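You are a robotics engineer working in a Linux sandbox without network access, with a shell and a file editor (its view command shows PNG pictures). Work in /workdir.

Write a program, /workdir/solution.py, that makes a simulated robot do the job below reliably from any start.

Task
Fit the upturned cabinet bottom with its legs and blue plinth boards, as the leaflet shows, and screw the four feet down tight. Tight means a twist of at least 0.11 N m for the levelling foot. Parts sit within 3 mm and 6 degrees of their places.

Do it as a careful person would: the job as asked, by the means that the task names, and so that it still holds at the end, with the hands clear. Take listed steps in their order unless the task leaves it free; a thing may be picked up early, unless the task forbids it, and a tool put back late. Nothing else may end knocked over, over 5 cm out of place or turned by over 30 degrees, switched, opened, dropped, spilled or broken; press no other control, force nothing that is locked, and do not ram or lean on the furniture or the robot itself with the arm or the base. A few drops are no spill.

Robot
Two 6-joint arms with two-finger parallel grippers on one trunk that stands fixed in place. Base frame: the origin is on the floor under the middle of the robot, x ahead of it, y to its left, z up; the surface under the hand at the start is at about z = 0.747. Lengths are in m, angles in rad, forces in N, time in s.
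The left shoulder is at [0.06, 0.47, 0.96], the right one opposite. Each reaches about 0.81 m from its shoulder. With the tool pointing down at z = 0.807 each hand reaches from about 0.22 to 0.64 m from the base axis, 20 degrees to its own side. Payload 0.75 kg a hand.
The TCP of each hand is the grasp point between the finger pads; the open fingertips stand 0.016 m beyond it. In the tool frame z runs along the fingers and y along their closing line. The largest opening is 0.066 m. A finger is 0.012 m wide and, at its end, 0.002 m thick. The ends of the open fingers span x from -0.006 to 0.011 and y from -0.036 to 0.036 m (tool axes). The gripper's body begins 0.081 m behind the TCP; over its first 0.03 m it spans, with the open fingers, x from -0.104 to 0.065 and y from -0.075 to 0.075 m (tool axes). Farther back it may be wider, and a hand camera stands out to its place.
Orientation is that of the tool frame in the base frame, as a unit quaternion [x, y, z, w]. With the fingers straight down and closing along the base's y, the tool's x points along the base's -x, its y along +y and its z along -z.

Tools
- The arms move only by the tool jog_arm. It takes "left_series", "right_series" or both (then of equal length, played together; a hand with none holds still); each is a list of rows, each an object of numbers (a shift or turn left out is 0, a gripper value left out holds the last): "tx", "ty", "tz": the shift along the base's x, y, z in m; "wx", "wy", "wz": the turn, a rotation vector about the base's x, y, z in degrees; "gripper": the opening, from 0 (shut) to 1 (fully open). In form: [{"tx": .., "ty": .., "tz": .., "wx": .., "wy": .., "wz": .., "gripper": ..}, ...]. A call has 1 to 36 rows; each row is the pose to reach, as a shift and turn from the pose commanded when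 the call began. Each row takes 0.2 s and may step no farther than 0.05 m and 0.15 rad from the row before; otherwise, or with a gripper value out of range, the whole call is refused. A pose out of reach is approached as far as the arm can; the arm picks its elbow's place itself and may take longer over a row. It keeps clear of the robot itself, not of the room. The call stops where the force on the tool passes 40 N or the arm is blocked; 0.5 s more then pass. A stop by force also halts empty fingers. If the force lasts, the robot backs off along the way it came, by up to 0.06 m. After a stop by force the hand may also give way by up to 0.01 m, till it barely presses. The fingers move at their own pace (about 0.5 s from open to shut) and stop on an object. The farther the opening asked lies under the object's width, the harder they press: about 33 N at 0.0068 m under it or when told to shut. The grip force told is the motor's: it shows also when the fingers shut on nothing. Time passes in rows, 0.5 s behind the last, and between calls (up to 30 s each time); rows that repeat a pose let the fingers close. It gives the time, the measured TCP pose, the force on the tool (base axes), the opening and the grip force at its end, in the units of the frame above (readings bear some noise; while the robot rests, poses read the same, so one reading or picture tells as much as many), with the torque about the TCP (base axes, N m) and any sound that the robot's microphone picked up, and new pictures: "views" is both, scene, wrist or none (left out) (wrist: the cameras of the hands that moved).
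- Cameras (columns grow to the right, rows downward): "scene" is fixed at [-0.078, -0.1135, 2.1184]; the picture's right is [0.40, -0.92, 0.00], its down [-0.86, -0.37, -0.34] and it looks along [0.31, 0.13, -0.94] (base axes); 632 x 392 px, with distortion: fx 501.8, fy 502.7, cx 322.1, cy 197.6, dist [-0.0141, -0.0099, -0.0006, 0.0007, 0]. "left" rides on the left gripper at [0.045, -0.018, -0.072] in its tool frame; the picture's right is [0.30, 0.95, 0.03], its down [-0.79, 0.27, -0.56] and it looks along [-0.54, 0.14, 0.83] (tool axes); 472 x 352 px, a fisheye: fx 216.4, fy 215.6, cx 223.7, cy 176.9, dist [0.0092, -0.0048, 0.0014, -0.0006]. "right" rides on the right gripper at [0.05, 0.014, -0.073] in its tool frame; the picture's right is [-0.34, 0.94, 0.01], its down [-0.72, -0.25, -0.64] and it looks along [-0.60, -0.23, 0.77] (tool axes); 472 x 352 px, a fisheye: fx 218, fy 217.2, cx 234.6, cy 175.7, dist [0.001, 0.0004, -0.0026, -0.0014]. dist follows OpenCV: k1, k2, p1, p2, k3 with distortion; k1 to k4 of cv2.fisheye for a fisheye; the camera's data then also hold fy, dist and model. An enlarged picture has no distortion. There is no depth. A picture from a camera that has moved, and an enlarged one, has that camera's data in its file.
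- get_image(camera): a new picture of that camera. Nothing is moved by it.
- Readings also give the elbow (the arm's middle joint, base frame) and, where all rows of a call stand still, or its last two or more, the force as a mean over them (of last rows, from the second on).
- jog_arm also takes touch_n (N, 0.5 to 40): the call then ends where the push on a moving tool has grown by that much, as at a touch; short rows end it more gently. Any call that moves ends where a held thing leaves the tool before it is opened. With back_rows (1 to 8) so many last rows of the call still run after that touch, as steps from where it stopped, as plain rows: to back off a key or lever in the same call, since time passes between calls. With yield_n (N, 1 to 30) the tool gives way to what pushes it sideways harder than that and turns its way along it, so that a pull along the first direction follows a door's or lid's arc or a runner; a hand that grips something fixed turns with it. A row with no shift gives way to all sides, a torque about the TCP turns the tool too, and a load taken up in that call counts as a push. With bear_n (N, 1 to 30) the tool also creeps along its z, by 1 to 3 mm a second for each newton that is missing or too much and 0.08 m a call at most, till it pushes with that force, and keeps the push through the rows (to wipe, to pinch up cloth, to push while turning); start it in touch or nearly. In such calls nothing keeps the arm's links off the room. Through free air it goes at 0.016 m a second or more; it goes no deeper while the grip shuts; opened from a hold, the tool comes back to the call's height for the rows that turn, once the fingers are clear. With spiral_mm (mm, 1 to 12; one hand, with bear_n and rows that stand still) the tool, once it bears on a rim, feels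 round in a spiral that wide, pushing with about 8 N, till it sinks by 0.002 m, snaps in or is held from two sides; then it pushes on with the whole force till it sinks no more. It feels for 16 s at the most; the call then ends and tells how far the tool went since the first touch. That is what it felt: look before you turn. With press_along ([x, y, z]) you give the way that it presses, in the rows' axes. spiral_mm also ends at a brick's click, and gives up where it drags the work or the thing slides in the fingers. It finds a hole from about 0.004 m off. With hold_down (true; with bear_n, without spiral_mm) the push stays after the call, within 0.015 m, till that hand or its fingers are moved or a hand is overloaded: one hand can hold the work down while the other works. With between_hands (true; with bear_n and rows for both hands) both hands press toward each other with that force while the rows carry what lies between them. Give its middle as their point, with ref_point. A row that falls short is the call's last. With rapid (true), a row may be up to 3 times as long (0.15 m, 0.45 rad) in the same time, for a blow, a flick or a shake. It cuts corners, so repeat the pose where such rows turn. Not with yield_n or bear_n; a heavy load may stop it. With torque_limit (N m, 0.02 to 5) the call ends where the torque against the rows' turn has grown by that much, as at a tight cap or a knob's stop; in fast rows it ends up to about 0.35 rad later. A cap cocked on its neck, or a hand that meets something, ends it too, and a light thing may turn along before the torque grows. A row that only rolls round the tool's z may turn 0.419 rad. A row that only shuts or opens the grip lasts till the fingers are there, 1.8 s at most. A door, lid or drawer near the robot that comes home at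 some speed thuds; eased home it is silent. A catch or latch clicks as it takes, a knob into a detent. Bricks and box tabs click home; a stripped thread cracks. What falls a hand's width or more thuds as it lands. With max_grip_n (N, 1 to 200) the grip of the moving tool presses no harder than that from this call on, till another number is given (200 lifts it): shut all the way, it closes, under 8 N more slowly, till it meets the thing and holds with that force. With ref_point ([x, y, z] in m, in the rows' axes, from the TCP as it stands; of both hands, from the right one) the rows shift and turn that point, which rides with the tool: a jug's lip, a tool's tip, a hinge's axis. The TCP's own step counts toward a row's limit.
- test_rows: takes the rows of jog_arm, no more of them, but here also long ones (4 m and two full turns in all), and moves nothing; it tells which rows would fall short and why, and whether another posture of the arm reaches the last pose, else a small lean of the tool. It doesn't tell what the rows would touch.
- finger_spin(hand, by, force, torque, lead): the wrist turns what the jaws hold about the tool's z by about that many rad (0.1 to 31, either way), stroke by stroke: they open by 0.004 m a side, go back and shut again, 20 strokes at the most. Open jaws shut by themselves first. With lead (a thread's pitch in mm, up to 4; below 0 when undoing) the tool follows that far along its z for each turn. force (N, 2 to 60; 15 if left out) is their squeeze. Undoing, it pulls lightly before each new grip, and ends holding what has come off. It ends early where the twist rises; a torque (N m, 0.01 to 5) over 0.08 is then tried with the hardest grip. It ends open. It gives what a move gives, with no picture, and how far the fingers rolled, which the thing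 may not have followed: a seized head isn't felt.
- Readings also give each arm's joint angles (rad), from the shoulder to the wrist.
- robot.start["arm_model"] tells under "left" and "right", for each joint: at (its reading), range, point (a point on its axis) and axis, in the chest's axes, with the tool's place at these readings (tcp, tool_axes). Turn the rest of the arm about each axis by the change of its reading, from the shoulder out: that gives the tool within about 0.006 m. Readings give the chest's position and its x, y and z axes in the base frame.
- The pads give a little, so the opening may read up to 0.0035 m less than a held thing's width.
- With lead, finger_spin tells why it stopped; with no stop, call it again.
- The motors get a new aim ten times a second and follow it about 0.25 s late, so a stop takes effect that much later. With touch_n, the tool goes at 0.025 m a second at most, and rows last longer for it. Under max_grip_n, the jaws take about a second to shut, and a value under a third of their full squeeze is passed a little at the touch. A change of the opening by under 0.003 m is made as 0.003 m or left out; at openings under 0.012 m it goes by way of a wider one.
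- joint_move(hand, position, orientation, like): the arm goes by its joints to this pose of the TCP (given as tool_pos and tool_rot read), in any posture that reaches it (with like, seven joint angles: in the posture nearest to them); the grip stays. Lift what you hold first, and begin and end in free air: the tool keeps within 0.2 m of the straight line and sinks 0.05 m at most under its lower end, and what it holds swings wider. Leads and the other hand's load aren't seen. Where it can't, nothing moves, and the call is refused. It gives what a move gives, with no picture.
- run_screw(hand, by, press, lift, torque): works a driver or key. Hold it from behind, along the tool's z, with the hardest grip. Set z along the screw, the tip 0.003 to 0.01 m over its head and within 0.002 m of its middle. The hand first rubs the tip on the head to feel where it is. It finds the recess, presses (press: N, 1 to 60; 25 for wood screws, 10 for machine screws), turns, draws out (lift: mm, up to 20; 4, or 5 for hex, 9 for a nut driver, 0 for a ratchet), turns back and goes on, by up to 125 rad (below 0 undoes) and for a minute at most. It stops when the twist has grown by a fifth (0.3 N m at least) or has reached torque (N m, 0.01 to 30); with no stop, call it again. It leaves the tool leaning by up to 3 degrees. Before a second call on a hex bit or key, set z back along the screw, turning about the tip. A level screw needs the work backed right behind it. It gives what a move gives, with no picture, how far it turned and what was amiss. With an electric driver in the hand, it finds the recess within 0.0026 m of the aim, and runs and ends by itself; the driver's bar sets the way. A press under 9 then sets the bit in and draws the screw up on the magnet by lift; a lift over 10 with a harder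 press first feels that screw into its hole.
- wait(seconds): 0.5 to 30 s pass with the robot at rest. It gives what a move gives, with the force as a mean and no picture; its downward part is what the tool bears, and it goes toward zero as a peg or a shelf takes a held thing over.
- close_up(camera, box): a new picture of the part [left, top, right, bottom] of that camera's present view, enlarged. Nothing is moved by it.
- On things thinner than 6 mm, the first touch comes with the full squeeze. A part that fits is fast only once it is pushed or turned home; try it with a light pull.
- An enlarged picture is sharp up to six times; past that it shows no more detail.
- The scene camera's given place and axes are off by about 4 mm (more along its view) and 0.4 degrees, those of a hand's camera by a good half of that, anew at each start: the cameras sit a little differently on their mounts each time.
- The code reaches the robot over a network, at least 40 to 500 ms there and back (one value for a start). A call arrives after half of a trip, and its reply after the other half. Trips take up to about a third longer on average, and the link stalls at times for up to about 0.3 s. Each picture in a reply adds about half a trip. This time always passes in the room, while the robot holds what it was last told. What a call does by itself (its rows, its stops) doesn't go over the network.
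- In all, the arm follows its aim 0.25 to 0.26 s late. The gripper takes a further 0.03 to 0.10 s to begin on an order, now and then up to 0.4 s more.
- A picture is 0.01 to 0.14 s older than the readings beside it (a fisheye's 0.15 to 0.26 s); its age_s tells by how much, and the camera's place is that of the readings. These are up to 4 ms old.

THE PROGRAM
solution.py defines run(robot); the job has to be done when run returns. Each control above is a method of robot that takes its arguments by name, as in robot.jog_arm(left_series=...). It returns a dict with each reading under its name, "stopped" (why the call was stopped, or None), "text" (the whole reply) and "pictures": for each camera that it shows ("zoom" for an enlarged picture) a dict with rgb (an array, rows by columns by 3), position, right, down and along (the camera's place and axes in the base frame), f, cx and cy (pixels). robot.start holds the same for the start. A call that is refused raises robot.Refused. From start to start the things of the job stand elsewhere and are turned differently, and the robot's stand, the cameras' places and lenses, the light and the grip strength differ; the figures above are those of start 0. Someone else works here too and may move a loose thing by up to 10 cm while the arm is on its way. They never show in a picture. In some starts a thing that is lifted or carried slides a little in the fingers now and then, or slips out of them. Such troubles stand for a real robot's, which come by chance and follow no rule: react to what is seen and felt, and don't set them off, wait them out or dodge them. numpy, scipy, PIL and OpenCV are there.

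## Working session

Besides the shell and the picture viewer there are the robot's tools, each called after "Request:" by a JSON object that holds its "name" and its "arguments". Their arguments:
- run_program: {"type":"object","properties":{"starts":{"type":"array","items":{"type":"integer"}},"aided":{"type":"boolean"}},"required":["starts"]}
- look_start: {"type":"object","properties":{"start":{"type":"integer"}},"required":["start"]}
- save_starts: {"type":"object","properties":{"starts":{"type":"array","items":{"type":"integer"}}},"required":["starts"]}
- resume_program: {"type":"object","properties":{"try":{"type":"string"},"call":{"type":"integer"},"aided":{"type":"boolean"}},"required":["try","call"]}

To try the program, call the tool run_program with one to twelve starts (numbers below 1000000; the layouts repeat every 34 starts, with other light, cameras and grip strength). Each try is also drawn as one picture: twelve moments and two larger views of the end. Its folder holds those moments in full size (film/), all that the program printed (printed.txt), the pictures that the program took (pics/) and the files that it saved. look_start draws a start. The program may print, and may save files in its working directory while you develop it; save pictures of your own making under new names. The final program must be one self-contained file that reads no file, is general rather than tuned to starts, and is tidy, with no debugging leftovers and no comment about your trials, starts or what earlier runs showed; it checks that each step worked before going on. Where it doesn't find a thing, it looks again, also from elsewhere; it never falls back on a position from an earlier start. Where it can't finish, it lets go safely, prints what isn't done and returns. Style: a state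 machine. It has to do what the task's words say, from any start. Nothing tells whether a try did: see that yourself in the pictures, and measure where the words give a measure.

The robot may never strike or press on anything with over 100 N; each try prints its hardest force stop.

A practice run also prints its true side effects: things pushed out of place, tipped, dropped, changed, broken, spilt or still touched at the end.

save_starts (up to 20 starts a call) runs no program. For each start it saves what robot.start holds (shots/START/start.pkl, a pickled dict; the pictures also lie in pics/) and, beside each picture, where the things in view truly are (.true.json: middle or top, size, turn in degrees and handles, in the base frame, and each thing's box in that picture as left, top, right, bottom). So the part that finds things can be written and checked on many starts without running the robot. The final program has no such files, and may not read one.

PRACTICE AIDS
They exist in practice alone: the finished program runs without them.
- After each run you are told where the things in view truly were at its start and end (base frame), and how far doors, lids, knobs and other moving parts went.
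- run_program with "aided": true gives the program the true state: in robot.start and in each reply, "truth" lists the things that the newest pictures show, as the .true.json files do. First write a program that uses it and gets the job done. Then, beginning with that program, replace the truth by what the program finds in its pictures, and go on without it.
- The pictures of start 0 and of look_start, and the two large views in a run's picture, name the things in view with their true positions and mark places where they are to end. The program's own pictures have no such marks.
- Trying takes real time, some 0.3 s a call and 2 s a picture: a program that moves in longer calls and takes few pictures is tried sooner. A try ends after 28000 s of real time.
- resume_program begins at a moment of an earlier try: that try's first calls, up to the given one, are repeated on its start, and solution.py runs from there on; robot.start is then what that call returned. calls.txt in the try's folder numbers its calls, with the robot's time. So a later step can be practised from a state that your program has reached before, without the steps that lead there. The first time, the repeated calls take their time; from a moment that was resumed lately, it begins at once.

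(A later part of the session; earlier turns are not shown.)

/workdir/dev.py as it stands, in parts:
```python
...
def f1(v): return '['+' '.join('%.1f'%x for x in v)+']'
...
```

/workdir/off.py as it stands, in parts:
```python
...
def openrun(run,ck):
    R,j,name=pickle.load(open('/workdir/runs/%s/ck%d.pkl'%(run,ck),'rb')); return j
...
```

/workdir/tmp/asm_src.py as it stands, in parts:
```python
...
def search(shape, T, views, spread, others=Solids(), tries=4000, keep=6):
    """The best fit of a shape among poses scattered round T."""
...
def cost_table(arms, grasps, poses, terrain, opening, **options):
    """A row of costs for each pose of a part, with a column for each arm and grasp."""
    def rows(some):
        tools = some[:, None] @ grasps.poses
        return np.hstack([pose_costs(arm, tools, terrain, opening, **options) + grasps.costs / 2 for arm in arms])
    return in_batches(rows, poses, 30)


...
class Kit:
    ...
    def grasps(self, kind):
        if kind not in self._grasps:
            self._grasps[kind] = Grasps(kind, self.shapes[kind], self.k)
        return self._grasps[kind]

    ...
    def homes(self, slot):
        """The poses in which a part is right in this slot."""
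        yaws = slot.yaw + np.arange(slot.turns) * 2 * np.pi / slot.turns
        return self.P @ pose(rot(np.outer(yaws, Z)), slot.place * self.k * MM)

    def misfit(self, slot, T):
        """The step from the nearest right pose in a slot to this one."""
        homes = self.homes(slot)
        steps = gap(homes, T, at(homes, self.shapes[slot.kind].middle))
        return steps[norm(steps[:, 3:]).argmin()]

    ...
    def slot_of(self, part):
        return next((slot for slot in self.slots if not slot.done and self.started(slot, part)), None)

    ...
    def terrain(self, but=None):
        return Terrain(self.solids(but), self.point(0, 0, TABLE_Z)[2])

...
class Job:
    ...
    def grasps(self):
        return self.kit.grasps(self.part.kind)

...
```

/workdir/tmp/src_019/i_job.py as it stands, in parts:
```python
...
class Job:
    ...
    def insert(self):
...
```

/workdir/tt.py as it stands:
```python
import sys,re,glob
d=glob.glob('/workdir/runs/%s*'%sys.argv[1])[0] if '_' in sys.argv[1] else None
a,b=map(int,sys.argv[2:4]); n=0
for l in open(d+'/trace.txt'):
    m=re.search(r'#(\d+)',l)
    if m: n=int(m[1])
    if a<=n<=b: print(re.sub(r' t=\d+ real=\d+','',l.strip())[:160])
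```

```bash
cd /workdir; cat > tmp/q50.py <<'E'
import glob,re
for d in sorted(glob.glob('/workdir/runs/03[3-9]*')+glob.glob('/workdir/runs/04*')):
    try: L=open(d+'/trace.txt').read().split('\n')
    except: continue
    cur=None;out=[]
    for i,l in enumerate(L):
        if l.startswith('APPROACH'):
            m=re.match(r'APPROACH #(\d+) t=\d+ real=\d+ (.*) (left|right) cost \S+ final (\w+) lean (\d+)/(\d+)',l); cur=m
        if l.startswith('ENTER') and cur and 'foot' in cur[2]:
            k=i+1;ps=[];op=''
            while L[k][:1]==' ':
                if 'press' in L[k]: ps.append(re.search(r'\[(.*?)\]',L[k])[1].split()[:3])
                if 'opening' in L[k]: op=','.join(re.search(r'\[(.*?)\]',L[k])[1].split()[:2])
                k+=1
            if len(ps)>1: out.append('%s%s%s:%s>%s%s'%(''.join(x[0] for x in cur[2].split()[:2]),cur[3][0].upper(),cur[6],ps[0][2],ps[1][2],'' if L[k][0]=='C' else '(B %s;%s,%s)'%(op,*ps[1][:2])))
    if out: print(d.split('/')[-1],' '.join(out))
E
python tmp/q50.py
```

```text
034_start48 flL0:13.8>7.9 frR15:14.6>8.9 nlL0:13.1>7.5 nrR0:15.0>10.1
034_start56 flL22:13.1>7.7 frL22:12.9>7.6 nlL0:14.3>8.6 nrR45:13.7>8.0
034_start58 flL0:14.7>11.3 frL30:13.5>10.7 nlL15:13.3>10.4 nrL22:13.3>10.3
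036_start102 flL0:13.6>8.8 frR15:14.2>9.4 nlL30:13.1>13.4(B -0.2,-0.1;1.5,-0.5) nlL30:13.3>8.7 nrR8:14.0>14.2(B -0.7,0.8;0.6,0.4) nrR8:13.6>9.2
036_start103 flL38:14.6>9.4 frR38:13.7>9.4 nlL23:14.8>9.7 nrR30:14.8>9.9
036_start112 flL30:12.4>9.5 frR38:13.1>10.2 nlL0:11.7>12.2(B -0.5,-0.0;0.7,1.1) nlL0:12.5>9.6 nrL8:13.7>10.6
036_start70 flL15:13.3>9.6 frR15:13.4>9.5 nlL0:13.0>8.9 nrR0:13.7>9.3
037_start117 flL8:12.8>13.5(B 0.1,1.2;0.1,0.5) flL8:13.0>8.9 frR8:12.7>8.3 nlR23:14.6>14.1(B 0.3,-0.2;0.5,1.5) nlR23:13.8>8.9 nrR0:13.7>9.0
037_start43 flL15:14.4>8.2 frL23:13.4>7.8 nlL0:12.8>7.3 nrL0:12.6>7.0
037_start45 flL8:13.1>7.2 frR30:13.9>7.9 nlL0:14.1>8.4 nrR15:13.8>8.3
037_start47 flL15:14.2>9.8 frR22:13.4>9.3 nlL0:14.3>9.9 nrR30:13.5>9.2
037_start55 flL15:14.0>10.9 frL23:12.3>9.9 nlL30:14.1>11.0 nrR23:12.8>10.2
037_start67 flL22:13.3>8.1 frR23:12.8>13.1(B 0.4,-0.2;0.3,1.7) frR23:12.9>8.4 nlL30:13.6>13.1(B 0.1,-0.1;1.0,0.3) nlL30:13.5>8.4 nrR15:13.1>8.1
037_start99 flL15:13.7>9.6 frL30:13.3>9.8 nlL30:14.6>10.7 nrR23:13.8>10.1
040_start18 flL0:14.2>9.4 frL15:12.9>8.7 nlL0:14.4>9.9 nrR23:14.2>9.9
040_start19 flL8:13.6>7.7 frL15:14.1>8.1 nlL23:15.1>8.9 nrL0:13.8>7.8
040_start23 flL8:14.9>9.6 frR23:15.2>9.4 nlL0:14.7>9.6 nrR7:14.1>14.3(B -0.4,1.1;0.3,-0.2) nrR7:14.3>14.1(B -0.5,-0.5;0.0,0.8) nrR7:9.1>8.6(B 0.0,0.0;-0.5,0.5) nrR7:18.6>18.1(B 0.0,0.0;0.1,-1.0) nrR60:8.7>1.1
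040_start50 flL30:13.5>8.5 frR38:13.1>8.5 nlL0:13.9>13.6(B -0.0,-0.3;1.3,-0.1) nlL0:29.1>29.2(B -0.0,0.0;-1.4,-0.7) nlL0:28.9>21.6 nrR30:13.3>8.2
```

```bash
cd /workdir; python tt.py 040_start50 985 1075 | grep -v "see foot"; cat tmp/q39.py; cat tmp/q24.py
```

```text
GRASP #985
grip 0.0 -> 37.8 F [2.7 -3.8 4.9] [1.0 0.1 0.6 0.2 -0.2 -0.1]
CARRY #987
see work 0.66 1711 [-0.3 -2.2 0.1 0.1 -0.0 0.0] #991
ENTER #991
hover 29.3 [-0.9 2.1 27.7 0.3 -0.3 -0.2] F [-3.6 3.0 0.6] #992
see work 0.69 1964 [0.1 -0.0 0.2 0.0 0.1 -0.1] #994
opening [-0.0 -0.3 0.0 0.0 0.0 0.0] pinch -0.0
hover 21.3 [-0.6 -2.1 21.7 -0.4 0.3 0.2] F [0.0 -1.0 1.4] #995
see work 0.65 1664 [-0.3 -0.8 0.2 0.1 -0.0 0.1] #997
hover 17.8 [0.4 -0.4 18.5 -0.3 0.3 0.0] F [0.6 -0.7 2.0] #998
press 4 to 8.3 [0.5 -0.3 13.9 0.5 -0.1 0.0] F [-0.7 -0.1 2.3] load 5.0 #1001
hover 18.4 [-0.6 0.9 19.5 0.2 0.1 0.0] F [-0.2 -0.5 1.2] #1005
press 4 to 6.9 [1.3 -0.1 13.6 -0.1 -0.1 0.0] F [4.3 -3.1 10.6] load 4.8 #1008
BACK_OUT #1008
ENTER #1010
hover 29.3 [6.3 -4.7 31.2 -0.3 -0.3 0.6] F [1.0 0.9 2.5] #1011
see work 0.39 1950 [0.2 0.0 -0.2 -0.0 0.1 -0.0] #1013
see work 0.40 1959 [-0.5 0.7 1.9 -0.4 0.1 0.1] #1013
see work 0.40 1966 [-0.4 0.5 1.2 -0.3 0.0 0.1] #1013
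opening [-0.0 0.0 0.0 0.0 0.0 0.0] pinch -0.0
hover 21.3 [-6.5 1.8 29.3 -0.4 1.0 -0.2] F [-1.8 0.2 10.9] #1014
see work 0.40 1757 [-0.7 0.5 1.7 -0.2 -0.0 -0.7] #1016
see work 0.46 1767 [-1.6 -5.0 0.3 -0.2 -0.4 -1.0] #1016
see work 0.46 1761 [-1.3 -5.1 0.5 -0.1 -0.2 -1.0] #1016
hover 17.8 [-6.5 0.1 28.7 -0.6 1.2 -0.1] F [2.1 -0.3 14.7] #1017
press 4 to 8.3 [-4.6 0.5 29.1 -0.1 0.5 0.1] F [2.6 -1.0 7.1] load 4.9 #1019
hover 33.6 [-0.9 2.0 31.4 -0.1 0.1 -0.3] F [1.1 -0.7 1.8] #1024
press 4 to 22.1 [-1.4 -0.7 29.2 0.1 0.1 0.0] F [2.7 -0.4 11.2] load 4.5 #1026
BACK_OUT #1026
ENTER #1027
hover 29.3 [7.1 -5.0 31.6 -0.2 -0.3 0.4] F [1.7 2.9 3.5] #1028
see work 0.34 1726 [-0.3 3.2 0.1 0.3 -0.1 -0.8] #1030
see work 0.36 1752 [0.1 4.0 2.8 -0.3 0.3 -0.3] #1030
see work 0.39 1709 [1.6 4.5 0.4 -0.4 0.1 -1.6] #1030
opening [-0.0 0.0 0.0 0.0 0.0 0.0] pinch -0.0
hover 21.3 [-8.8 3.0 29.3 -0.1 1.1 -0.0] F [-4.3 4.2 9.0] #1031
see work 0.41 1510 [-0.4 2.5 1.8 -0.2 -0.1 -0.3] #1033
see work 0.42 1509 [0.2 2.8 2.6 -0.2 0.3 -0.3] #1033
see work 0.42 1511 [-0.4 2.9 1.9 -0.3 -0.0 -0.3] #1033
hover 17.8 [-12.2 1.6 28.9 -0.5 1.4 -0.2] F [0.8 0.1 14.5] #1034
press 4 to 8.3 [-9.4 2.5 28.9 0.1 0.7 -0.3] F [-3.1 0.9 5.1] load 4.7 #1036
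hover 33.4 [-0.9 0.5 34.2 -0.0 0.0 -0.2] F [-0.6 -0.4 2.2] #1041
press 5 to 21.9 [1.5 1.3 21.6 0.6 -0.1 -0.1] F [-4.1 1.1 1.0] load 0.0 #1044
CENTRE #1044
centred [1.4 0.1 21.5 0.2 -0.1 -0.1] F [1.6 -0.4 0.9]
SCREW #1045
wind 8 rows, turned before 0 left [2.2 2.0 -2.9 -0.1 -0.1 0.6] F [-10.0 5.8 -1.0] M [-0.11, -0.15, 0.17] w37.8 h 18.2
RELEASE #1046
grip 48.8 -> 48.6 F [-0.1 -0.2 -0.2]
CHOOSE #1049
APPROACH #1049 near left foot left cost -0.4 final True lean 0/0 at [474.1 172.0 859.3]
GRASP #1053
grip 0.0 -> 38.9 F [-2.6 1.2 1.3] [-0.6 0.2 -0.5 -0.3 0.1 0.2]
CENTRE #1055
centred [1.1 0.5 8.8 0.1 0.1 71.4] F [-2.6 1.2 1.3]
SCREW #1055
wind 20 rows, turned before 63 left [1.2 1.0 0.0 0.1 -0.3 0.3] F [0.7 -1.2 -0.4] M [-0.11, -0.13, 0.1] w38.9 h 7.5
RELEASE #1056
grip 48.8 -> 48.9 F [-1.8 0.6 -1.5]
CHOOSE #1059
APPROACH #1059 near left foot left cost 0.0 final True lean 0/0 at [473.2 171.1 847.3]
see work 0.63 761 [-0.3 1.1 0.5 0.1 -0.0 -0.3] #1062
GRASP #1066
grip 0.0 -> 38.9 F [1.8 -1.3 3.1] [-1.0 -1.1 -1.5 -0.0 0.3 -0.3]
CENTRE #1068
centred [-1.4 1.2 6.9 0.1 0.6 -0.3] F [1.8 -1.3 3.1]
SCREW #1068
wind 41 rows, turned before 223 left [0.2 -0.3 1.6 -0.5 0.0 -0.1] F [-5.9 3.4 -0.9] M [-0.21, -0.13, 0.12] w38.9 h 5.8
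RELEASE #1070
grip 48.8 -> 48.9 F [0.9 -1.3 0.0]
CHOOSE #1073
APPROACH #1073 near right foot right cost 4.0 final True lean 30/30 at [636.9 -169.5 758.3]
import sys; sys.path.insert(0,'/workdir')
from off import *
run=sys.argv[1]; L=log(run)
for n in range(int(sys.argv[2]),int(sys.argv[3])+1):
    name,k,r=L[n]
    if name=='jog_arm':
        side='left' if 'left_series' in k else 'right'; rows=k[side+'_series']; t=np.array([[x['tx'],x['ty'],x['tz']] for x in rows])*1e3
        print(n,side[0],len(rows),'cmd',f1(t[-1]),'zmin %.0f'%t[:,2].min(),'pos',f1(np.array(r[side+'_tool_pos'])*1e3),'q',' '.join('%.2f'%x for x in r[side+'_joint angles']),'F',r[side+'_force'],extra(r)[:90])
import sys; sys.path.insert(0,'/workdir')
from off import *
run=sys.argv[1]; L=log(run); last=None
for n in range(int(sys.argv[2]),int(sys.argv[3])+1):
    name,k,r=L[n]
    if name=='get_image':
        s=' | '.join('%s %s y%d t%d'%(KIND[t['name']][:2],','.join('%d'%round(c*1e3) for c in t['centre']),t['yaw'],t['tilt']) for t in r['truth'] if KIND.get(t['name']) in sys.argv[4].split(','))
        print(n,s)
```

```bash
cd /workdir; python tmp/q39.py 040_start50 1002 1012;  python tmp/q39.py 040_start23 930 957; python tmp/q24.py 040_start50 995 1075 leg,short,long | cut -c1-420
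```

```text
1002 l 3 cmd [4.3 0.1 7.7] zmin 3 pos [469.5 171.8 878.2] q 0.63 0.63 0.00 1.24 -0.01 1.29 -1.30 F [-5.6, 4.2, -1.4] 
1003 l 7 cmd [-1.6 -4.6 -3.2] zmin -3 pos [467.5 163.8 881.7] q 0.65 0.63 0.00 1.23 -0.01 1.29 -1.28 F [0.4, -1.6, 2.2] 
1004 l 6 cmd [1.2 -0.2 0.3] zmin 0 pos [470.2 162.5 883.1] q 0.65 0.64 0.00 1.21 -0.02 1.30 -1.29 F [0.8, -1.4, 2.3] 
1005 l 6 cmd [-0.7 0.7 -0.7] zmin -1 pos [468.5 163.1 883.2] q 0.65 0.63 0.00 1.23 -0.01 1.30 -1.28 F [-0.2, -0.5, 1.2] 
1006 l 2 cmd [0.1 0.7 -3.2] zmin -3 pos [467.6 166.2 877.4] q 0.65 0.64 0.00 1.23 -0.02 1.29 -1.28 F [-6.3, 3.6, 2.0] 
1007 l 2 cmd [-1.9 -2.6 -5.8] zmin -6 pos [469.2 165.1 877.5] q 0.65 0.64 0.00 1.23 -0.02 1.28 -1.28 F [2.2, -1.4, 11.0] 
1008 l 2 cmd [-1.7 -0.9 -1.5] zmin -2 pos [469.4 164.9 877.3] q 0.65 0.64 0.00 1.24 -0.02 1.28 -1.28 F [4.3, -3.1, 10.6] 
1009 l 3 cmd [4.7 0.6 12.9] zmin 4 pos [468.5 164.9 873.8] q 0.65 0.64 0.00 1.24 -0.01 1.28 -1.29 F [-3.0, 1.7, -1.6] 
1010 l 3 cmd [1.0 -1.1 15.7] zmin 8 pos [468.6 164.6 881.2] q 0.65 0.64 0.00 1.22 -0.01 1.31 -1.29 F [1.1, -1.6, -3.9] 
1011 l 8 cmd [-11.2 -24.4 -4.7] zmin -5 pos [464.7 141.3 894.9] q 0.69 0.66 0.00 1.13 -0.02 1.36 -1.23 F [1.0, 0.9, 2.5] 
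930 r 7 cmd [-6.9 -8.1 -5.3] zmin -5 pos [431.3 -12.8 895.0] q 0.93 0.84 0.00 0.81 -0.12 1.36 0.67 F [2.2, 2.0, 2.8] 
931 r 2 cmd [-0.6 0.1 -3.3] zmin -3 pos [430.5 -12.6 890.3] q 0.93 0.84 0.00 0.82 -0.12 1.35 0.68 F [2.2, 2.1, 2.1] 
932 r 2 cmd [1.1 -0.8 -4.7] zmin -5 pos [431.1 -11.6 889.8] q 0.93 0.84 0.00 0.83 -0.12 1.34 0.68 F [3.3, 4.8, 7.0] 
933 r 2 cmd [1.3 -2.4 -3.4] zmin -3 pos [430.9 -12.0 889.7] q 0.93 0.84 0.00 0.83 -0.12 1.34 0.68 F [-1.7, -2.7, 5.7] 
934 r 3 cmd [1.7 3.5 15.5] zmin 5 pos [430.3 -12.0 890.5] q 0.93 0.84 0.00 0.83 -0.12 1.34 0.68 F [-4.1, -4.8, -1.2] 
935 r 2 cmd [-0.4 1.7 16.9] zmin 13 pos [430.5 -11.9 896.8] q 0.93 0.84 0.00 0.81 -0.12 1.36 0.68 F [-1.7, -3.8, -3.0] 
936 r 8 cmd [25.4 3.6 -9.0] zmin -9 pos [456.4 -5.7 891.6] q 0.90 1.04 0.00 0.44 -0.11 1.55 0.63 F [0.1, 1.3, -1.1] 
939 r 7 cmd [-21.6 -6.9 4.4] zmin 4 pos [437.6 -12.3 906.1] q 0.92 0.82 0.00 0.81 -0.13 1.34 0.68 F [1.4, 2.0, 1.1] 
942 r 6 cmd [-3.7 8.1 -10.6] zmin -11 pos [434.8 -5.7 897.9] q 0.93 0.87 0.00 0.75 -0.11 1.38 0.66 F [-2.0, -2.8, -0.3] 
943 r 6 cmd [-0.8 1.0 -2.5] zmin -2 pos [434.3 -4.1 894.4] q 0.93 0.88 0.00 0.74 -0.12 1.38 0.67 F [2.5, 3.2, 2.2] 
944 r 2 cmd [1.6 -2.3 -3.6] zmin -4 pos [433.1 -5.8 890.0] q 0.93 0.88 0.00 0.75 -0.12 1.38 0.67 F [-8.9, -12.0, -1.8] 
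945 r 2 cmd [0.7 1.0 8.2] zmin 8 pos [434.1 -4.3 890.2] q 0.93 0.89 0.00 0.74 -0.12 1.37 0.67 F [8.1, 12.2, 2.8] 
946 r 2 cmd [-0.1 -1.4 -7.5] zmin -7 pos [433.6 -5.5 889.8] q 0.93 0.88 0.00 0.76 -0.12 1.37 0.67 F [-4.4, -7.3, 0.3] 
947 r 3 cmd [1.0 1.0 7.5] zmin 2 pos [433.5 -5.5 890.1] q 0.93 0.88 0.00 0.75 -0.12 1.37 0.67 F [3.6, 6.0, 0.4] 
948 r 7 cmd [-3.6 -6.9 -5.0] zmin -5 pos [431.8 -14.1 892.9] q 0.93 0.83 0.00 0.84 -0.12 1.33 0.66 F [-1.3, -2.7, 0.2] 
949 r 6 cmd [1.3 0.9 1.0] zmin 1 pos [434.2 -11.7 898.0] q 0.93 0.84 0.00 0.81 -0.12 1.35 0.66 F [2.3, 0.3, 1.6] 
950 r 6 cmd [-0.4 -0.8 -2.5] zmin -3 pos [433.8 -13.3 894.0] q 0.93 0.84 0.00 0.82 -0.12 1.34 0.67 F [3.4, 3.1, 1.0] 
951 r 2 cmd [1.3 -1.3 -3.7] zmin -4 pos [432.4 -12.9 891.6] q 0.93 0.84 0.00 0.83 -0.12 1.34 0.66 F [0.5, -0.7, 1.1] 
952 r 2 cmd [3.0 -2.8 -3.4] zmin -3 pos [432.6 -13.4 889.8] q 0.93 0.84 0.00 0.83 -0.12 1.33 0.66 F [0.5, 1.8, 4.3] 
953 r 2 cmd [-0.3 -0.3 -3.6] zmin -4 pos [432.8 -13.0 889.7] q 0.93 0.83 0.00 0.85 -0.12 1.32 0.66 F [4.6, 7.8, 9.6] 
954 r 3 cmd [-1.3 4.3 15.4] zmin 5 pos [432.4 -14.7 887.5] q 0.93 0.83 0.00 0.85 -0.12 1.32 0.66 F [-3.2, -4.5, -2.4] 
955 r 3 cmd [-0.5 0.3 17.0] zmin 10 pos [433.0 -14.3 901.7] q 0.93 0.83 0.00 0.81 -0.12 1.37 0.65 F [-3.6, -5.0, -3.7] 
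956 r 8 cmd [24.9 6.7 -12.8] zmin -13 pos [453.4 -1.5 903.6] q 0.91 1.01 0.00 0.46 -0.11 1.53 0.63 F [0.1, 1.9, 4.6] 
996 le 541,162,810 y-93 t0 | le 532,21,810 y177 t0 | le 470,166,810 y177 t0 | le 461,25,810 y-93 t0 | lo 456,95,806 y-93 t0 | sh 494,-12,806 y177 t0 | lo 546,90,806 y87 t0 | sh 507,198,806 y-3 t0
1012 le 541,162,810 y-93 t0 | le 532,21,810 y177 t0 | le 469,153,833 y175 t12 | le 458,17,815 y-95 t12 | lo 455,88,806 y-95 t0 | sh 495,-16,806 y-180 t0 | lo 546,90,806 y87 t0 | sh 508,194,806 y0 t0
1015 le 541,162,810 y-94 t0 | le 532,21,810 y176 t0 | le 468,161,830 y175 t1 | le 457,21,814 y-94 t8 | lo 454,92,806 y-95 t0 | sh 495,-16,806 y-180 t0 | lo 546,90,806 y86 t0 | sh 509,196,806 y-1 t0
1029 le 542,161,810 y-94 t1 | le 532,21,810 y176 t0 | le 469,152,832 y174 t13 | le 456,16,815 y-96 t13 | lo 455,87,806 y-96 t0 | sh 495,-16,806 y-179 t0 | lo 547,90,806 y86 t0 | sh 509,194,806 y0 t0
1032 le 541,162,810 y-94 t0 | le 532,21,810 y176 t0 | le 467,158,830 y176 t2 | le 458,19,814 y-94 t10 | lo 454,89,806 y-94 t1 | sh 495,-16,806 y-179 t0 | lo 546,90,806 y86 t0 | sh 509,195,806 y-1 t0
1062 le 542,162,810 y-94 t1 | le 532,21,810 y176 t0 | le 469,166,810 y175 t0 | le 460,25,810 y-94 t0 | lo 455,97,806 y-94 t0 | sh 495,-16,806 y-179 t0 | lo 546,90,806 y86 t0 | sh 510,196,806 y-1 t0
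```

```bash
cd /workdir; python tt.py 040_start50 1440 1560 | grep -v "see work" | cut -c1-260 | head -70; grep -h "MEAS\|TRUE" runs/040_start50/trace.txt | cut -c1-330
```

```text
!! #1440 stopped in row 6 (left hand): the torque grew by the amount asked; the commanded pose is now the measured one
wind 38 rows, turned before 1003 left [1.1 -0.3 0.6 -0.3 0.3 100.1] F [-3.6 4.5 0.0] M [-0.21, -0.07, 0.17] w38.1 h -0.1
RELEASE #1440
grip 48.8 -> 49.1 F [-3.0 3.6 -0.6]
VERIFY #1443
see foot 0.76 372 [0.4 -1.0 0.8 -0.2 0.5 12.8] #1445
TRUE flB(0.0,-1.7,0.1) nlB(0.1,-0.3,0.1) lsB(-4.2,-3.9,0.1) rsB(-4.5,-1.7,0.1) flF(-1.0,-4.1,1.3)t3 frF(0.0,-2.2,0.3)t2 nlF(0.1,0.2,0.3) nrF(0.2,0.0,0.3)
misfit [0.2 0.3 0.6 -0.7 0.3 -2.4] True
CHOOSE #1445
REVIEW #1445
MEAS flB(0.0,-2.1,-0.0) nlB(0.3,-0.1,-0.0) lsB(-2.9,-3.5,-0.0)G6.0 rsB(-4.4,-2.0,-0.0)G9.5 flF(-0.8,-4.3,0.1) frF(0.7,-2.5,0.0) nlF(0.6,0.2,0.1) nrF(0.4,0.3,0.0
TRUE flB(0.0,-1.7,0.1) nlB(0.1,-0.3,0.1) lsB(-4.2,-3.9,0.1) rsB(-4.5,-1.7,0.1) flF(-1.0,-4.1,1.3)t3 frF(0.0,-2.2,0.3)t2 nlF(0.1,0.2,0.3) nrF(0.2,0.0,0.3)
CHOOSE #1463
APPROACH #1463 left short board left cost 9.2 final False lean 15/15 at [515.6 199.6 803.9]
see short 0.95 88 [-1.6 0.2 -1.0 -0.1 -0.4 0.2] #1466
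see short 0.92 93 [0.5 0.3 0.4 -0.0 -0.1 -0.1] #1469
GRASP #1469
grip 0.0 -> 10.3 F [-1.5 0.9 1.9] [0.8 0.7 -1.7 0.2 -0.1 0.5]
LIFT_OUT #1471
!! #1473 stopped in row 4 (left hand): the held thing left the tool; the commanded pose is now the measured one
CARRY #1476
INSPECT #1478
found {'short': 1} short 3.5 (489,198,802) t0
CHOOSE #1484
CHOOSE #1484
HUNT #1484
SURVEY #1484
found {'short': 1} short 5.5 (515,199,801) t0
CHOOSE #1498
APPROACH #1498 left short board left cost 10.4 final False lean 8/8 at [515.4 199.6 801.1]
see short 0.96 87 [-1.0 -2.3 1.3 0.2 0.3 1.0] #1504
see short 0.92 88 [0.6 -0.1 -0.2 -0.1 -0.0 0.1] #1506
GRASP #1506
grip 0.0 -> 10.3 F [-6.2 2.7 2.8] [-0.3 -0.4 0.2 -0.0 0.0 -0.0]
LIFT_OUT #1508
CARRY #1513
see short 0.82 184 [0.2 0.1 -0.3 -0.1 -0.1 0.0] #1518
SET_DOWN #1518
hover 6.0 [0.7 -0.1 4.8 -0.2 0.0 0.3] F [1.1 -1.2 1.9] #1520
press 2 to -8.0 [0.4 0.1 0.7 0.2 -0.2 -0.0] F [-0.2 -0.3 6.9] load 4.8 #1523
RELEASE #1523
grip 20.3 -> 20.3 F [1.7 0.1 -2.0]
CHOOSE #1526
INSPECT #1526
found {'short': 1} short 8.1 (355,342,788) t0
CHOOSE #1533
HUNT #1533
INSPECT #1533
found {'short': 1} short 2.2 (579,72,785) t0
CHOOSE #1540
HUNT #1540
INSPECT #1540
found {'short': 1} short 1.3 (533,188,763) t85
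CHOOSE #1546
HUNT #1546
SURVEY #1546
found {'short': 1} short 6.8 (355,343,785) t0
CHOOSE #1560
INSPECT #1560
    TRUE flB(-0.3,0.9,-0.2) nlB(-0.4,2.5,-0.2) lsB(-3.5,-1.0,-0.2) rsB(-4.0,1.0,-0.2) flF(-0.3,-0.2,0.0) frF(0.6,0.4,4.0) nlF(-0.3,3.1,4.0)t2 nrF(0.4,6.8,5.0)t5
    TRUE flB(1.0,-2.1,-0.9) nlB(-1.1,3.6,-0.9) lsB(-3.5,-0.3,-0.9) rsB(-4.7,2.2,-0.9) flF(0.4,-6.9,0.3)t6 frF(0.5,-1.2,-0.7) nlF(-0.6,2.7,3.3)t2 nrF(-0.5,8.4,5.3)t7
    TRUE flB(0.8,-1.4,-0.4)t1 nlB(0.2,1.5,-0.4) lsB(-3.1,-3.8,-0.4) rsB(-4.8,1.2,-0.4) flF(0.3,-5.4,0.8)t4 frF(1.2,-0.2,-0.2) nlF(-0.2,0.3,-0.2) nrF(-0.3,6.4,4.8)t5
    TRUE flB(0.0,-1.7,0.1) nlB(0.1,-0.3,0.1) lsB(-4.2,-3.9,0.1) rsB(-4.5,-1.7,0.1) flF(-1.0,-4.1,1.3)t3 frF(0.0,-2.2,0.3)t2 nlF(0.1,0.2,0.3) nrF(0.2,0.0,0.3)
    MEAS flB(0.0,-2.1,-0.0) nlB(0.3,-0.1,-0.0) lsB(-2.9,-3.5,-0.0)G6.0 rsB(-4.4,-2.0,-0.0)G9.5 flF(-0.8,-4.3,0.1) frF(0.7,-2.5,0.0) nlF(0.6,0.2,0.1) nrF(0.4,0.3,0.0)
    TRUE flB(0.0,-1.7,0.1) nlB(0.1,-0.3,0.1) lsB(-4.2,-3.9,0.1) rsB(-4.5,-1.7,0.1) flF(-1.0,-4.1,1.3)t3 frF(0.0,-2.2,0.3)t2 nlF(0.1,0.2,0.3) nrF(0.2,0.0,0.3)
```

```bash
cd /workdir; cat > tmp/q51.py <<'E'
import sys; sys.path.insert(0,'/workdir')
from off import *
j=openrun('040_start50',1463); kit=j.kit
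print([(s.name,s.done,s.unhooked) for s in kit.slots if not s.done],kit.k,f1(kit.P[:3,3]*1e3))
for s in kit.slots:
  if not s.done:
    j.slot=s; p=[p for p in kit.loose if kit.slot_of(p) is s][0]
    print(s.name,f1(kit.misfit(s,p.T)*U))
    for T,nm in ((p.T,'as is'),(kit.homes(s)[0],'home')):
      g=kit.grasps('short'); terr=kit.terrain(p)
      for margin in (16,9,6):
        for rise in (0.085,0.05,0.0):
          for sq in (0,2.5):
            c=cost_table(list(j.arms.values()),g,T[None],terr,g.width+margin*MM,rise=rise,squeeze=sq*MM).reshape(2,-1)
            print(nm,margin,rise,sq,f1(c.min(1)),np.isfinite(c).sum(1),end=' | ')
          print()
E
python tmp/q51.py
```

```text
[('left short board', False, True), ('right short board', False, True)] 0.9465904731751423 [505.7 96.9 771.0]
left short board [3.3 -3.1 -0.0 -0.0 -0.0 2.5]
as is 16 0.085 0 [2.2 inf] [1 0] | as is 16 0.085 2.5 [2.2 inf] [5 0] | 
as is 16 0.05 0 [2.2 inf] [1 0] | as is 16 0.05 2.5 [2.2 inf] [5 0] | 
as is 16 0.0 0 [2.2 inf] [1 0] | as is 16 0.0 2.5 [2.2 inf] [5 0] | 
as is 9 0.085 0 [2.1 inf] [2 0] | as is 9 0.085 2.5 [2.1 inf] [6 0] | 
as is 9 0.05 0 [2.1 inf] [2 0] | as is 9 0.05 2.5 [2.1 inf] [6 0] | 
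as is 9 0.0 0 [2.1 inf] [2 0] | as is 9 0.0 2.5 [2.1 inf] [6 0] | 
as is 6 0.085 0 [2.1 inf] [2 0] | as is 6 0.085 2.5 [2.1 inf] [6 0] | 
as is 6 0.05 0 [2.1 inf] [2 0] | as is 6 0.05 2.5 [2.1 inf] [6 0] | 
as is 6 0.0 0 [2.1 inf] [2 0] | as is 6 0.0 2.5 [2.1 inf] [6 0] | 
home 16 0.085 0 [1.9 inf] [2 0] | home 16 0.085 2.5 [1.9 inf] [6 0] | 
home 16 0.05 0 [1.9 inf] [2 0] | home 16 0.05 2.5 [1.9 inf] [6 0] | 
home 16 0.0 0 [1.9 inf] [2 0] | home 16 0.0 2.5 [1.9 inf] [6 0] | 
home 9 0.085 0 [1.2 inf] [4 0] | home 9 0.085 2.5 [1.2 inf] [10  0] | 
home 9 0.05 0 [1.2 inf] [4 0] | home 9 0.05 2.5 [1.2 inf] [10  0] | 
home 9 0.0 0 [1.2 inf] [4 0] | home 9 0.0 2.5 [1.2 inf] [10  0] | 
home 6 0.085 0 [1.2 inf] [6 0] | home 6 0.085 2.5 [1.2 inf] [10  0] | 
home 6 0.05 0 [1.2 inf] [6 0] | home 6 0.05 2.5 [1.2 inf] [10  0] | 
home 6 0.0 0 [1.2 inf] [6 0] | home 6 0.0 2.5 [1.2 inf] [10  0] | 
right short board [1.7 -4.5 -0.0 0.1 -0.0 4.4]
as is 16 0.085 0 [inf inf] [0 0] | as is 16 0.085 2.5 [inf inf] [0 0] | 
as is 16 0.05 0 [inf inf] [0 0] | as is 16 0.05 2.5 [inf inf] [0 0] | 
as is 16 0.0 0 [inf inf] [0 0] | as is 16 0.0 2.5 [inf inf] [0 0] | 
as is 9 0.085 0 [inf inf] [0 0] | as is 9 0.085 2.5 [inf inf] [0 0] | 
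as is 9 0.05 0 [inf inf] [0 0] | as is 9 0.05 2.5 [inf 7.2] [0 1] | 
as is 9 0.0 0 [inf inf] [0 0] | as is 9 0.0 2.5 [inf 6.5] [0 1] | 
as is 6 0.085 0 [inf inf] [0 0] | as is 6 0.085 2.5 [inf inf] [0 0] | 
as is 6 0.05 0 [inf inf] [0 0] | as is 6 0.05 2.5 [inf 7.2] [0 1] | 
as is 6 0.0 0 [inf inf] [0 0] | as is 6 0.0 2.5 [inf 6.5] [0 2] | 
home 16 0.085 0 [inf inf] [0 0] | home 16 0.085 2.5 [inf inf] [0 0] | 
home 16 0.05 0 [inf inf] [0 0] | home 16 0.05 2.5 [inf inf] [0 0] | 
home 16 0.0 0 [inf inf] [0 0] | home 16 0.0 2.5 [inf inf] [0 0] | 
home 9 0.085 0 [inf inf] [0 0] | home 9 0.085 2.5 [inf inf] [0 0] | 
home 9 0.05 0 [inf inf] [0 0] | home 9 0.05 2.5 [inf inf] [0 0] | 
home 9 0.0 0 [inf inf] [0 0] | home 9 0.0 2.5 [inf inf] [0 0] | 
home 6 0.085 0 [inf inf] [0 0] | home 6 0.085 2.5 [inf inf] [0 0] | 
home 6 0.05 0 [inf inf] [0 0] | home 6 0.05 2.5 [inf inf] [0 0] | 
home 6 0.0 0 [inf inf] [0 0] | home 6 0.0 2.5 [inf inf] [0 0] | 
```

```bash
cd /workdir; ls runs/039_start16 runs/039_start16/film; cat runs/039_start16/printed.txt | cut -c1-300; cat tmp/rp.py; tail -3 runs/039_start16/calls.txt
```

```text
runs/039_start16:
calls.txt
film
film.png
pics
printed.txt
solution.py

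runs/039_start16/film:
00_0s.png
01_99s.png
02_162s.png
03_334s.png
04_518s.png
05_797s.png
06_1094s.png
07_1346s.png
08_1665s.png
09_2283s.png
10_2811s.png
11_3384s.png
Not done: near right foot
"""replay of the survey and the reviews of an unlogged run from its pictures"""
import sys; sys.path.insert(0,'/workdir')
from off import *
import json
def replay(run):
    s=int(re.search(r'start(\d+)',run)[1]); d='/workdir/runs/%s/pics/'%run
    fs=sorted(glob.glob(d+'*.png'),key=lambda f:int(os.path.basename(f).split('_')[0]))
    def pic(f):
        p=json.load(open(f.replace('png','json'))); p['rgb']=np.array(Image.open(f).convert('RGB')); return p
    class Fake:
        start=load('/workdir/shots/%d/start.pkl'%s); i=0
        def get_image(self,camera):
            while not fs[self.i].endswith(camera+'.png') or int(os.path.basename(fs[self.i]).split('_')[0])==0: self.i+=1
            self.i+=1; return dict(pictures={camera:pic(fs[self.i-1])})
        def close_up(self,**k): self.i+=1; return dict(pictures=dict(zoom=pic(fs[self.i-1])))
    R=Fake(); j=Job(R); Job.travel=lambda j,*a:j.arm.calibration.moved(np.ones(6)); Arm.grip=lambda *a:0; scan=Job.scan; Job.scan=lambda *a:0
    j.gauge(); j.seek_panel(); j.survey(); Job.scan=scan
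    for sl in j.kit.slots: sl.done=True
    code=''.join(f.split('_')[-1][0] for f in fs)
    return j,R,[(m.start(),os.path.basename(fs[m.start()])) for m in re.finditer('rzzlzzlzz',code)]
def show(j,r):
    kit=j.kit; return ' '.join('%s%s(%.1f,%.1f%s)%s'%(''.join(x[0] for x in s.name.split()[:-1]),s.name.split()[-1][0].upper(),*(kit.misfit(s,f.T)[:3]@kit.P[:3,:3]*1e3)[:2],',y%.1f'%(kit.misfit(s,f.T)[5]/DEG) if s.kind!='foot' else '','' if f.score>.5 else 's%.2f'%f.score)+('G%.1f'%(kit.off_grooves(r,s)*1e3) if s.kind=='short' else '') for s,f in r.items() if s.kind not in('socket','leg'))
if __name__=='__main__':
    j,R,rv=replay(sys.argv[1]); print(j.kit.k)
    for R.i,name in rv: print(name,show(j,j.measure()),flush=True)
1631 3355.5 s close_up
1632 3381.8 s jog_arm
1633 3383.8 s jog_arm
```

```bash
cd /workdir/tmp; time timeout 500 python rp.py 039_start16
```

```text
0.9412233105582917
1379_right.png flB(-0.1,-3.4,y0.1) nlB(-0.1,-0.1,y-0.7) lsB(-2.1,-4.1,y2.0)G4.4 rsB(-3.2,-1.7,y4.4)G7.9 flF(-0.9,-7.0) frF(0.7,-7.8) nlF(-0.0,-0.6) nrF(-0.2,0.2)
1433_right.png flB(0.2,-1.0,y0.2) nlB(0.3,2.3,y-0.7) lsB(-1.9,-1.2,y1.8)G4.2 rsB(-2.9,0.8,y4.7)G8.4 flF(0.0,-0.4) frF(-0.2,-1.1) nlF(-0.1,1.4) nrF(0.8,5.0)
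1469_right.png flB(-0.2,-2.4,y0.9) nlB(-0.6,1.1,y0.1) lsB(-2.3,-1.1,y2.1)G3.9 rsB(-3.6,-2.0,y5.1)G8.4 flF(-0.3,-1.2) frF(1.1,-7.7) nlF(-0.1,0.5) nrF(-0.5,0.5)
1511_right.png flB(0.5,-1.0,y-0.0) nlB(-0.8,2.3,y-0.8) lsB(-2.0,-1.5,y2.1)G3.7 rsB(-3.5,1.1,y5.5)G8.7 flF(0.1,-0.5) frF(0.7,-0.4) nlF(-0.3,0.9) nrF(-0.2,5.5)
1550_right.png flB(0.1,-2.7,y1.0) nlB(0.2,0.8,y0.2) lsB(-2.3,-1.3,y2.3)G4.9 rsB(-3.8,-2.4,y5.7)G10.0 flF(-0.5,-1.8) frF(1.3,-8.4) nlF(0.0,0.5) nrF(-0.2,0.0)
1589_right.png flB(0.4,-1.4,y0.2) nlB(-0.0,1.9,y-0.5) lsB(-2.1,-1.4,y2.3)G4.8 rsB(-3.9,0.0,y5.9)G10.3 flF(-0.1,-0.5) frF(0.3,-2.9) nlF(0.0,0.7) nrF(-0.2,3.5)
1643_right.png flB(0.3,-2.6,y0.9) nlB(-0.4,0.8,y0.1) lsB(-2.2,-1.5,y2.4)G4.4 rsB(-4.1,-2.2,y6.1)G10.1 flF(-0.3,-1.9) frF(0.6,-7.5) nlF(-0.0,0.4) nrF(0.2,0.1)
1689_right.png flB(0.5,-1.2,y0.0) nlB(-0.7,2.0,y-0.7) lsB(-2.2,-1.6,y2.4)G4.3 rsB(1.8,1.7,y5.8)G7.4 flF(0.0,-0.6) frF(-0.1,-1.4) nlF(-0.1,0.5) nrF(-0.1,4.4)
real	3m47.581s
user	3m55.888s
sys	0m0.566s
```

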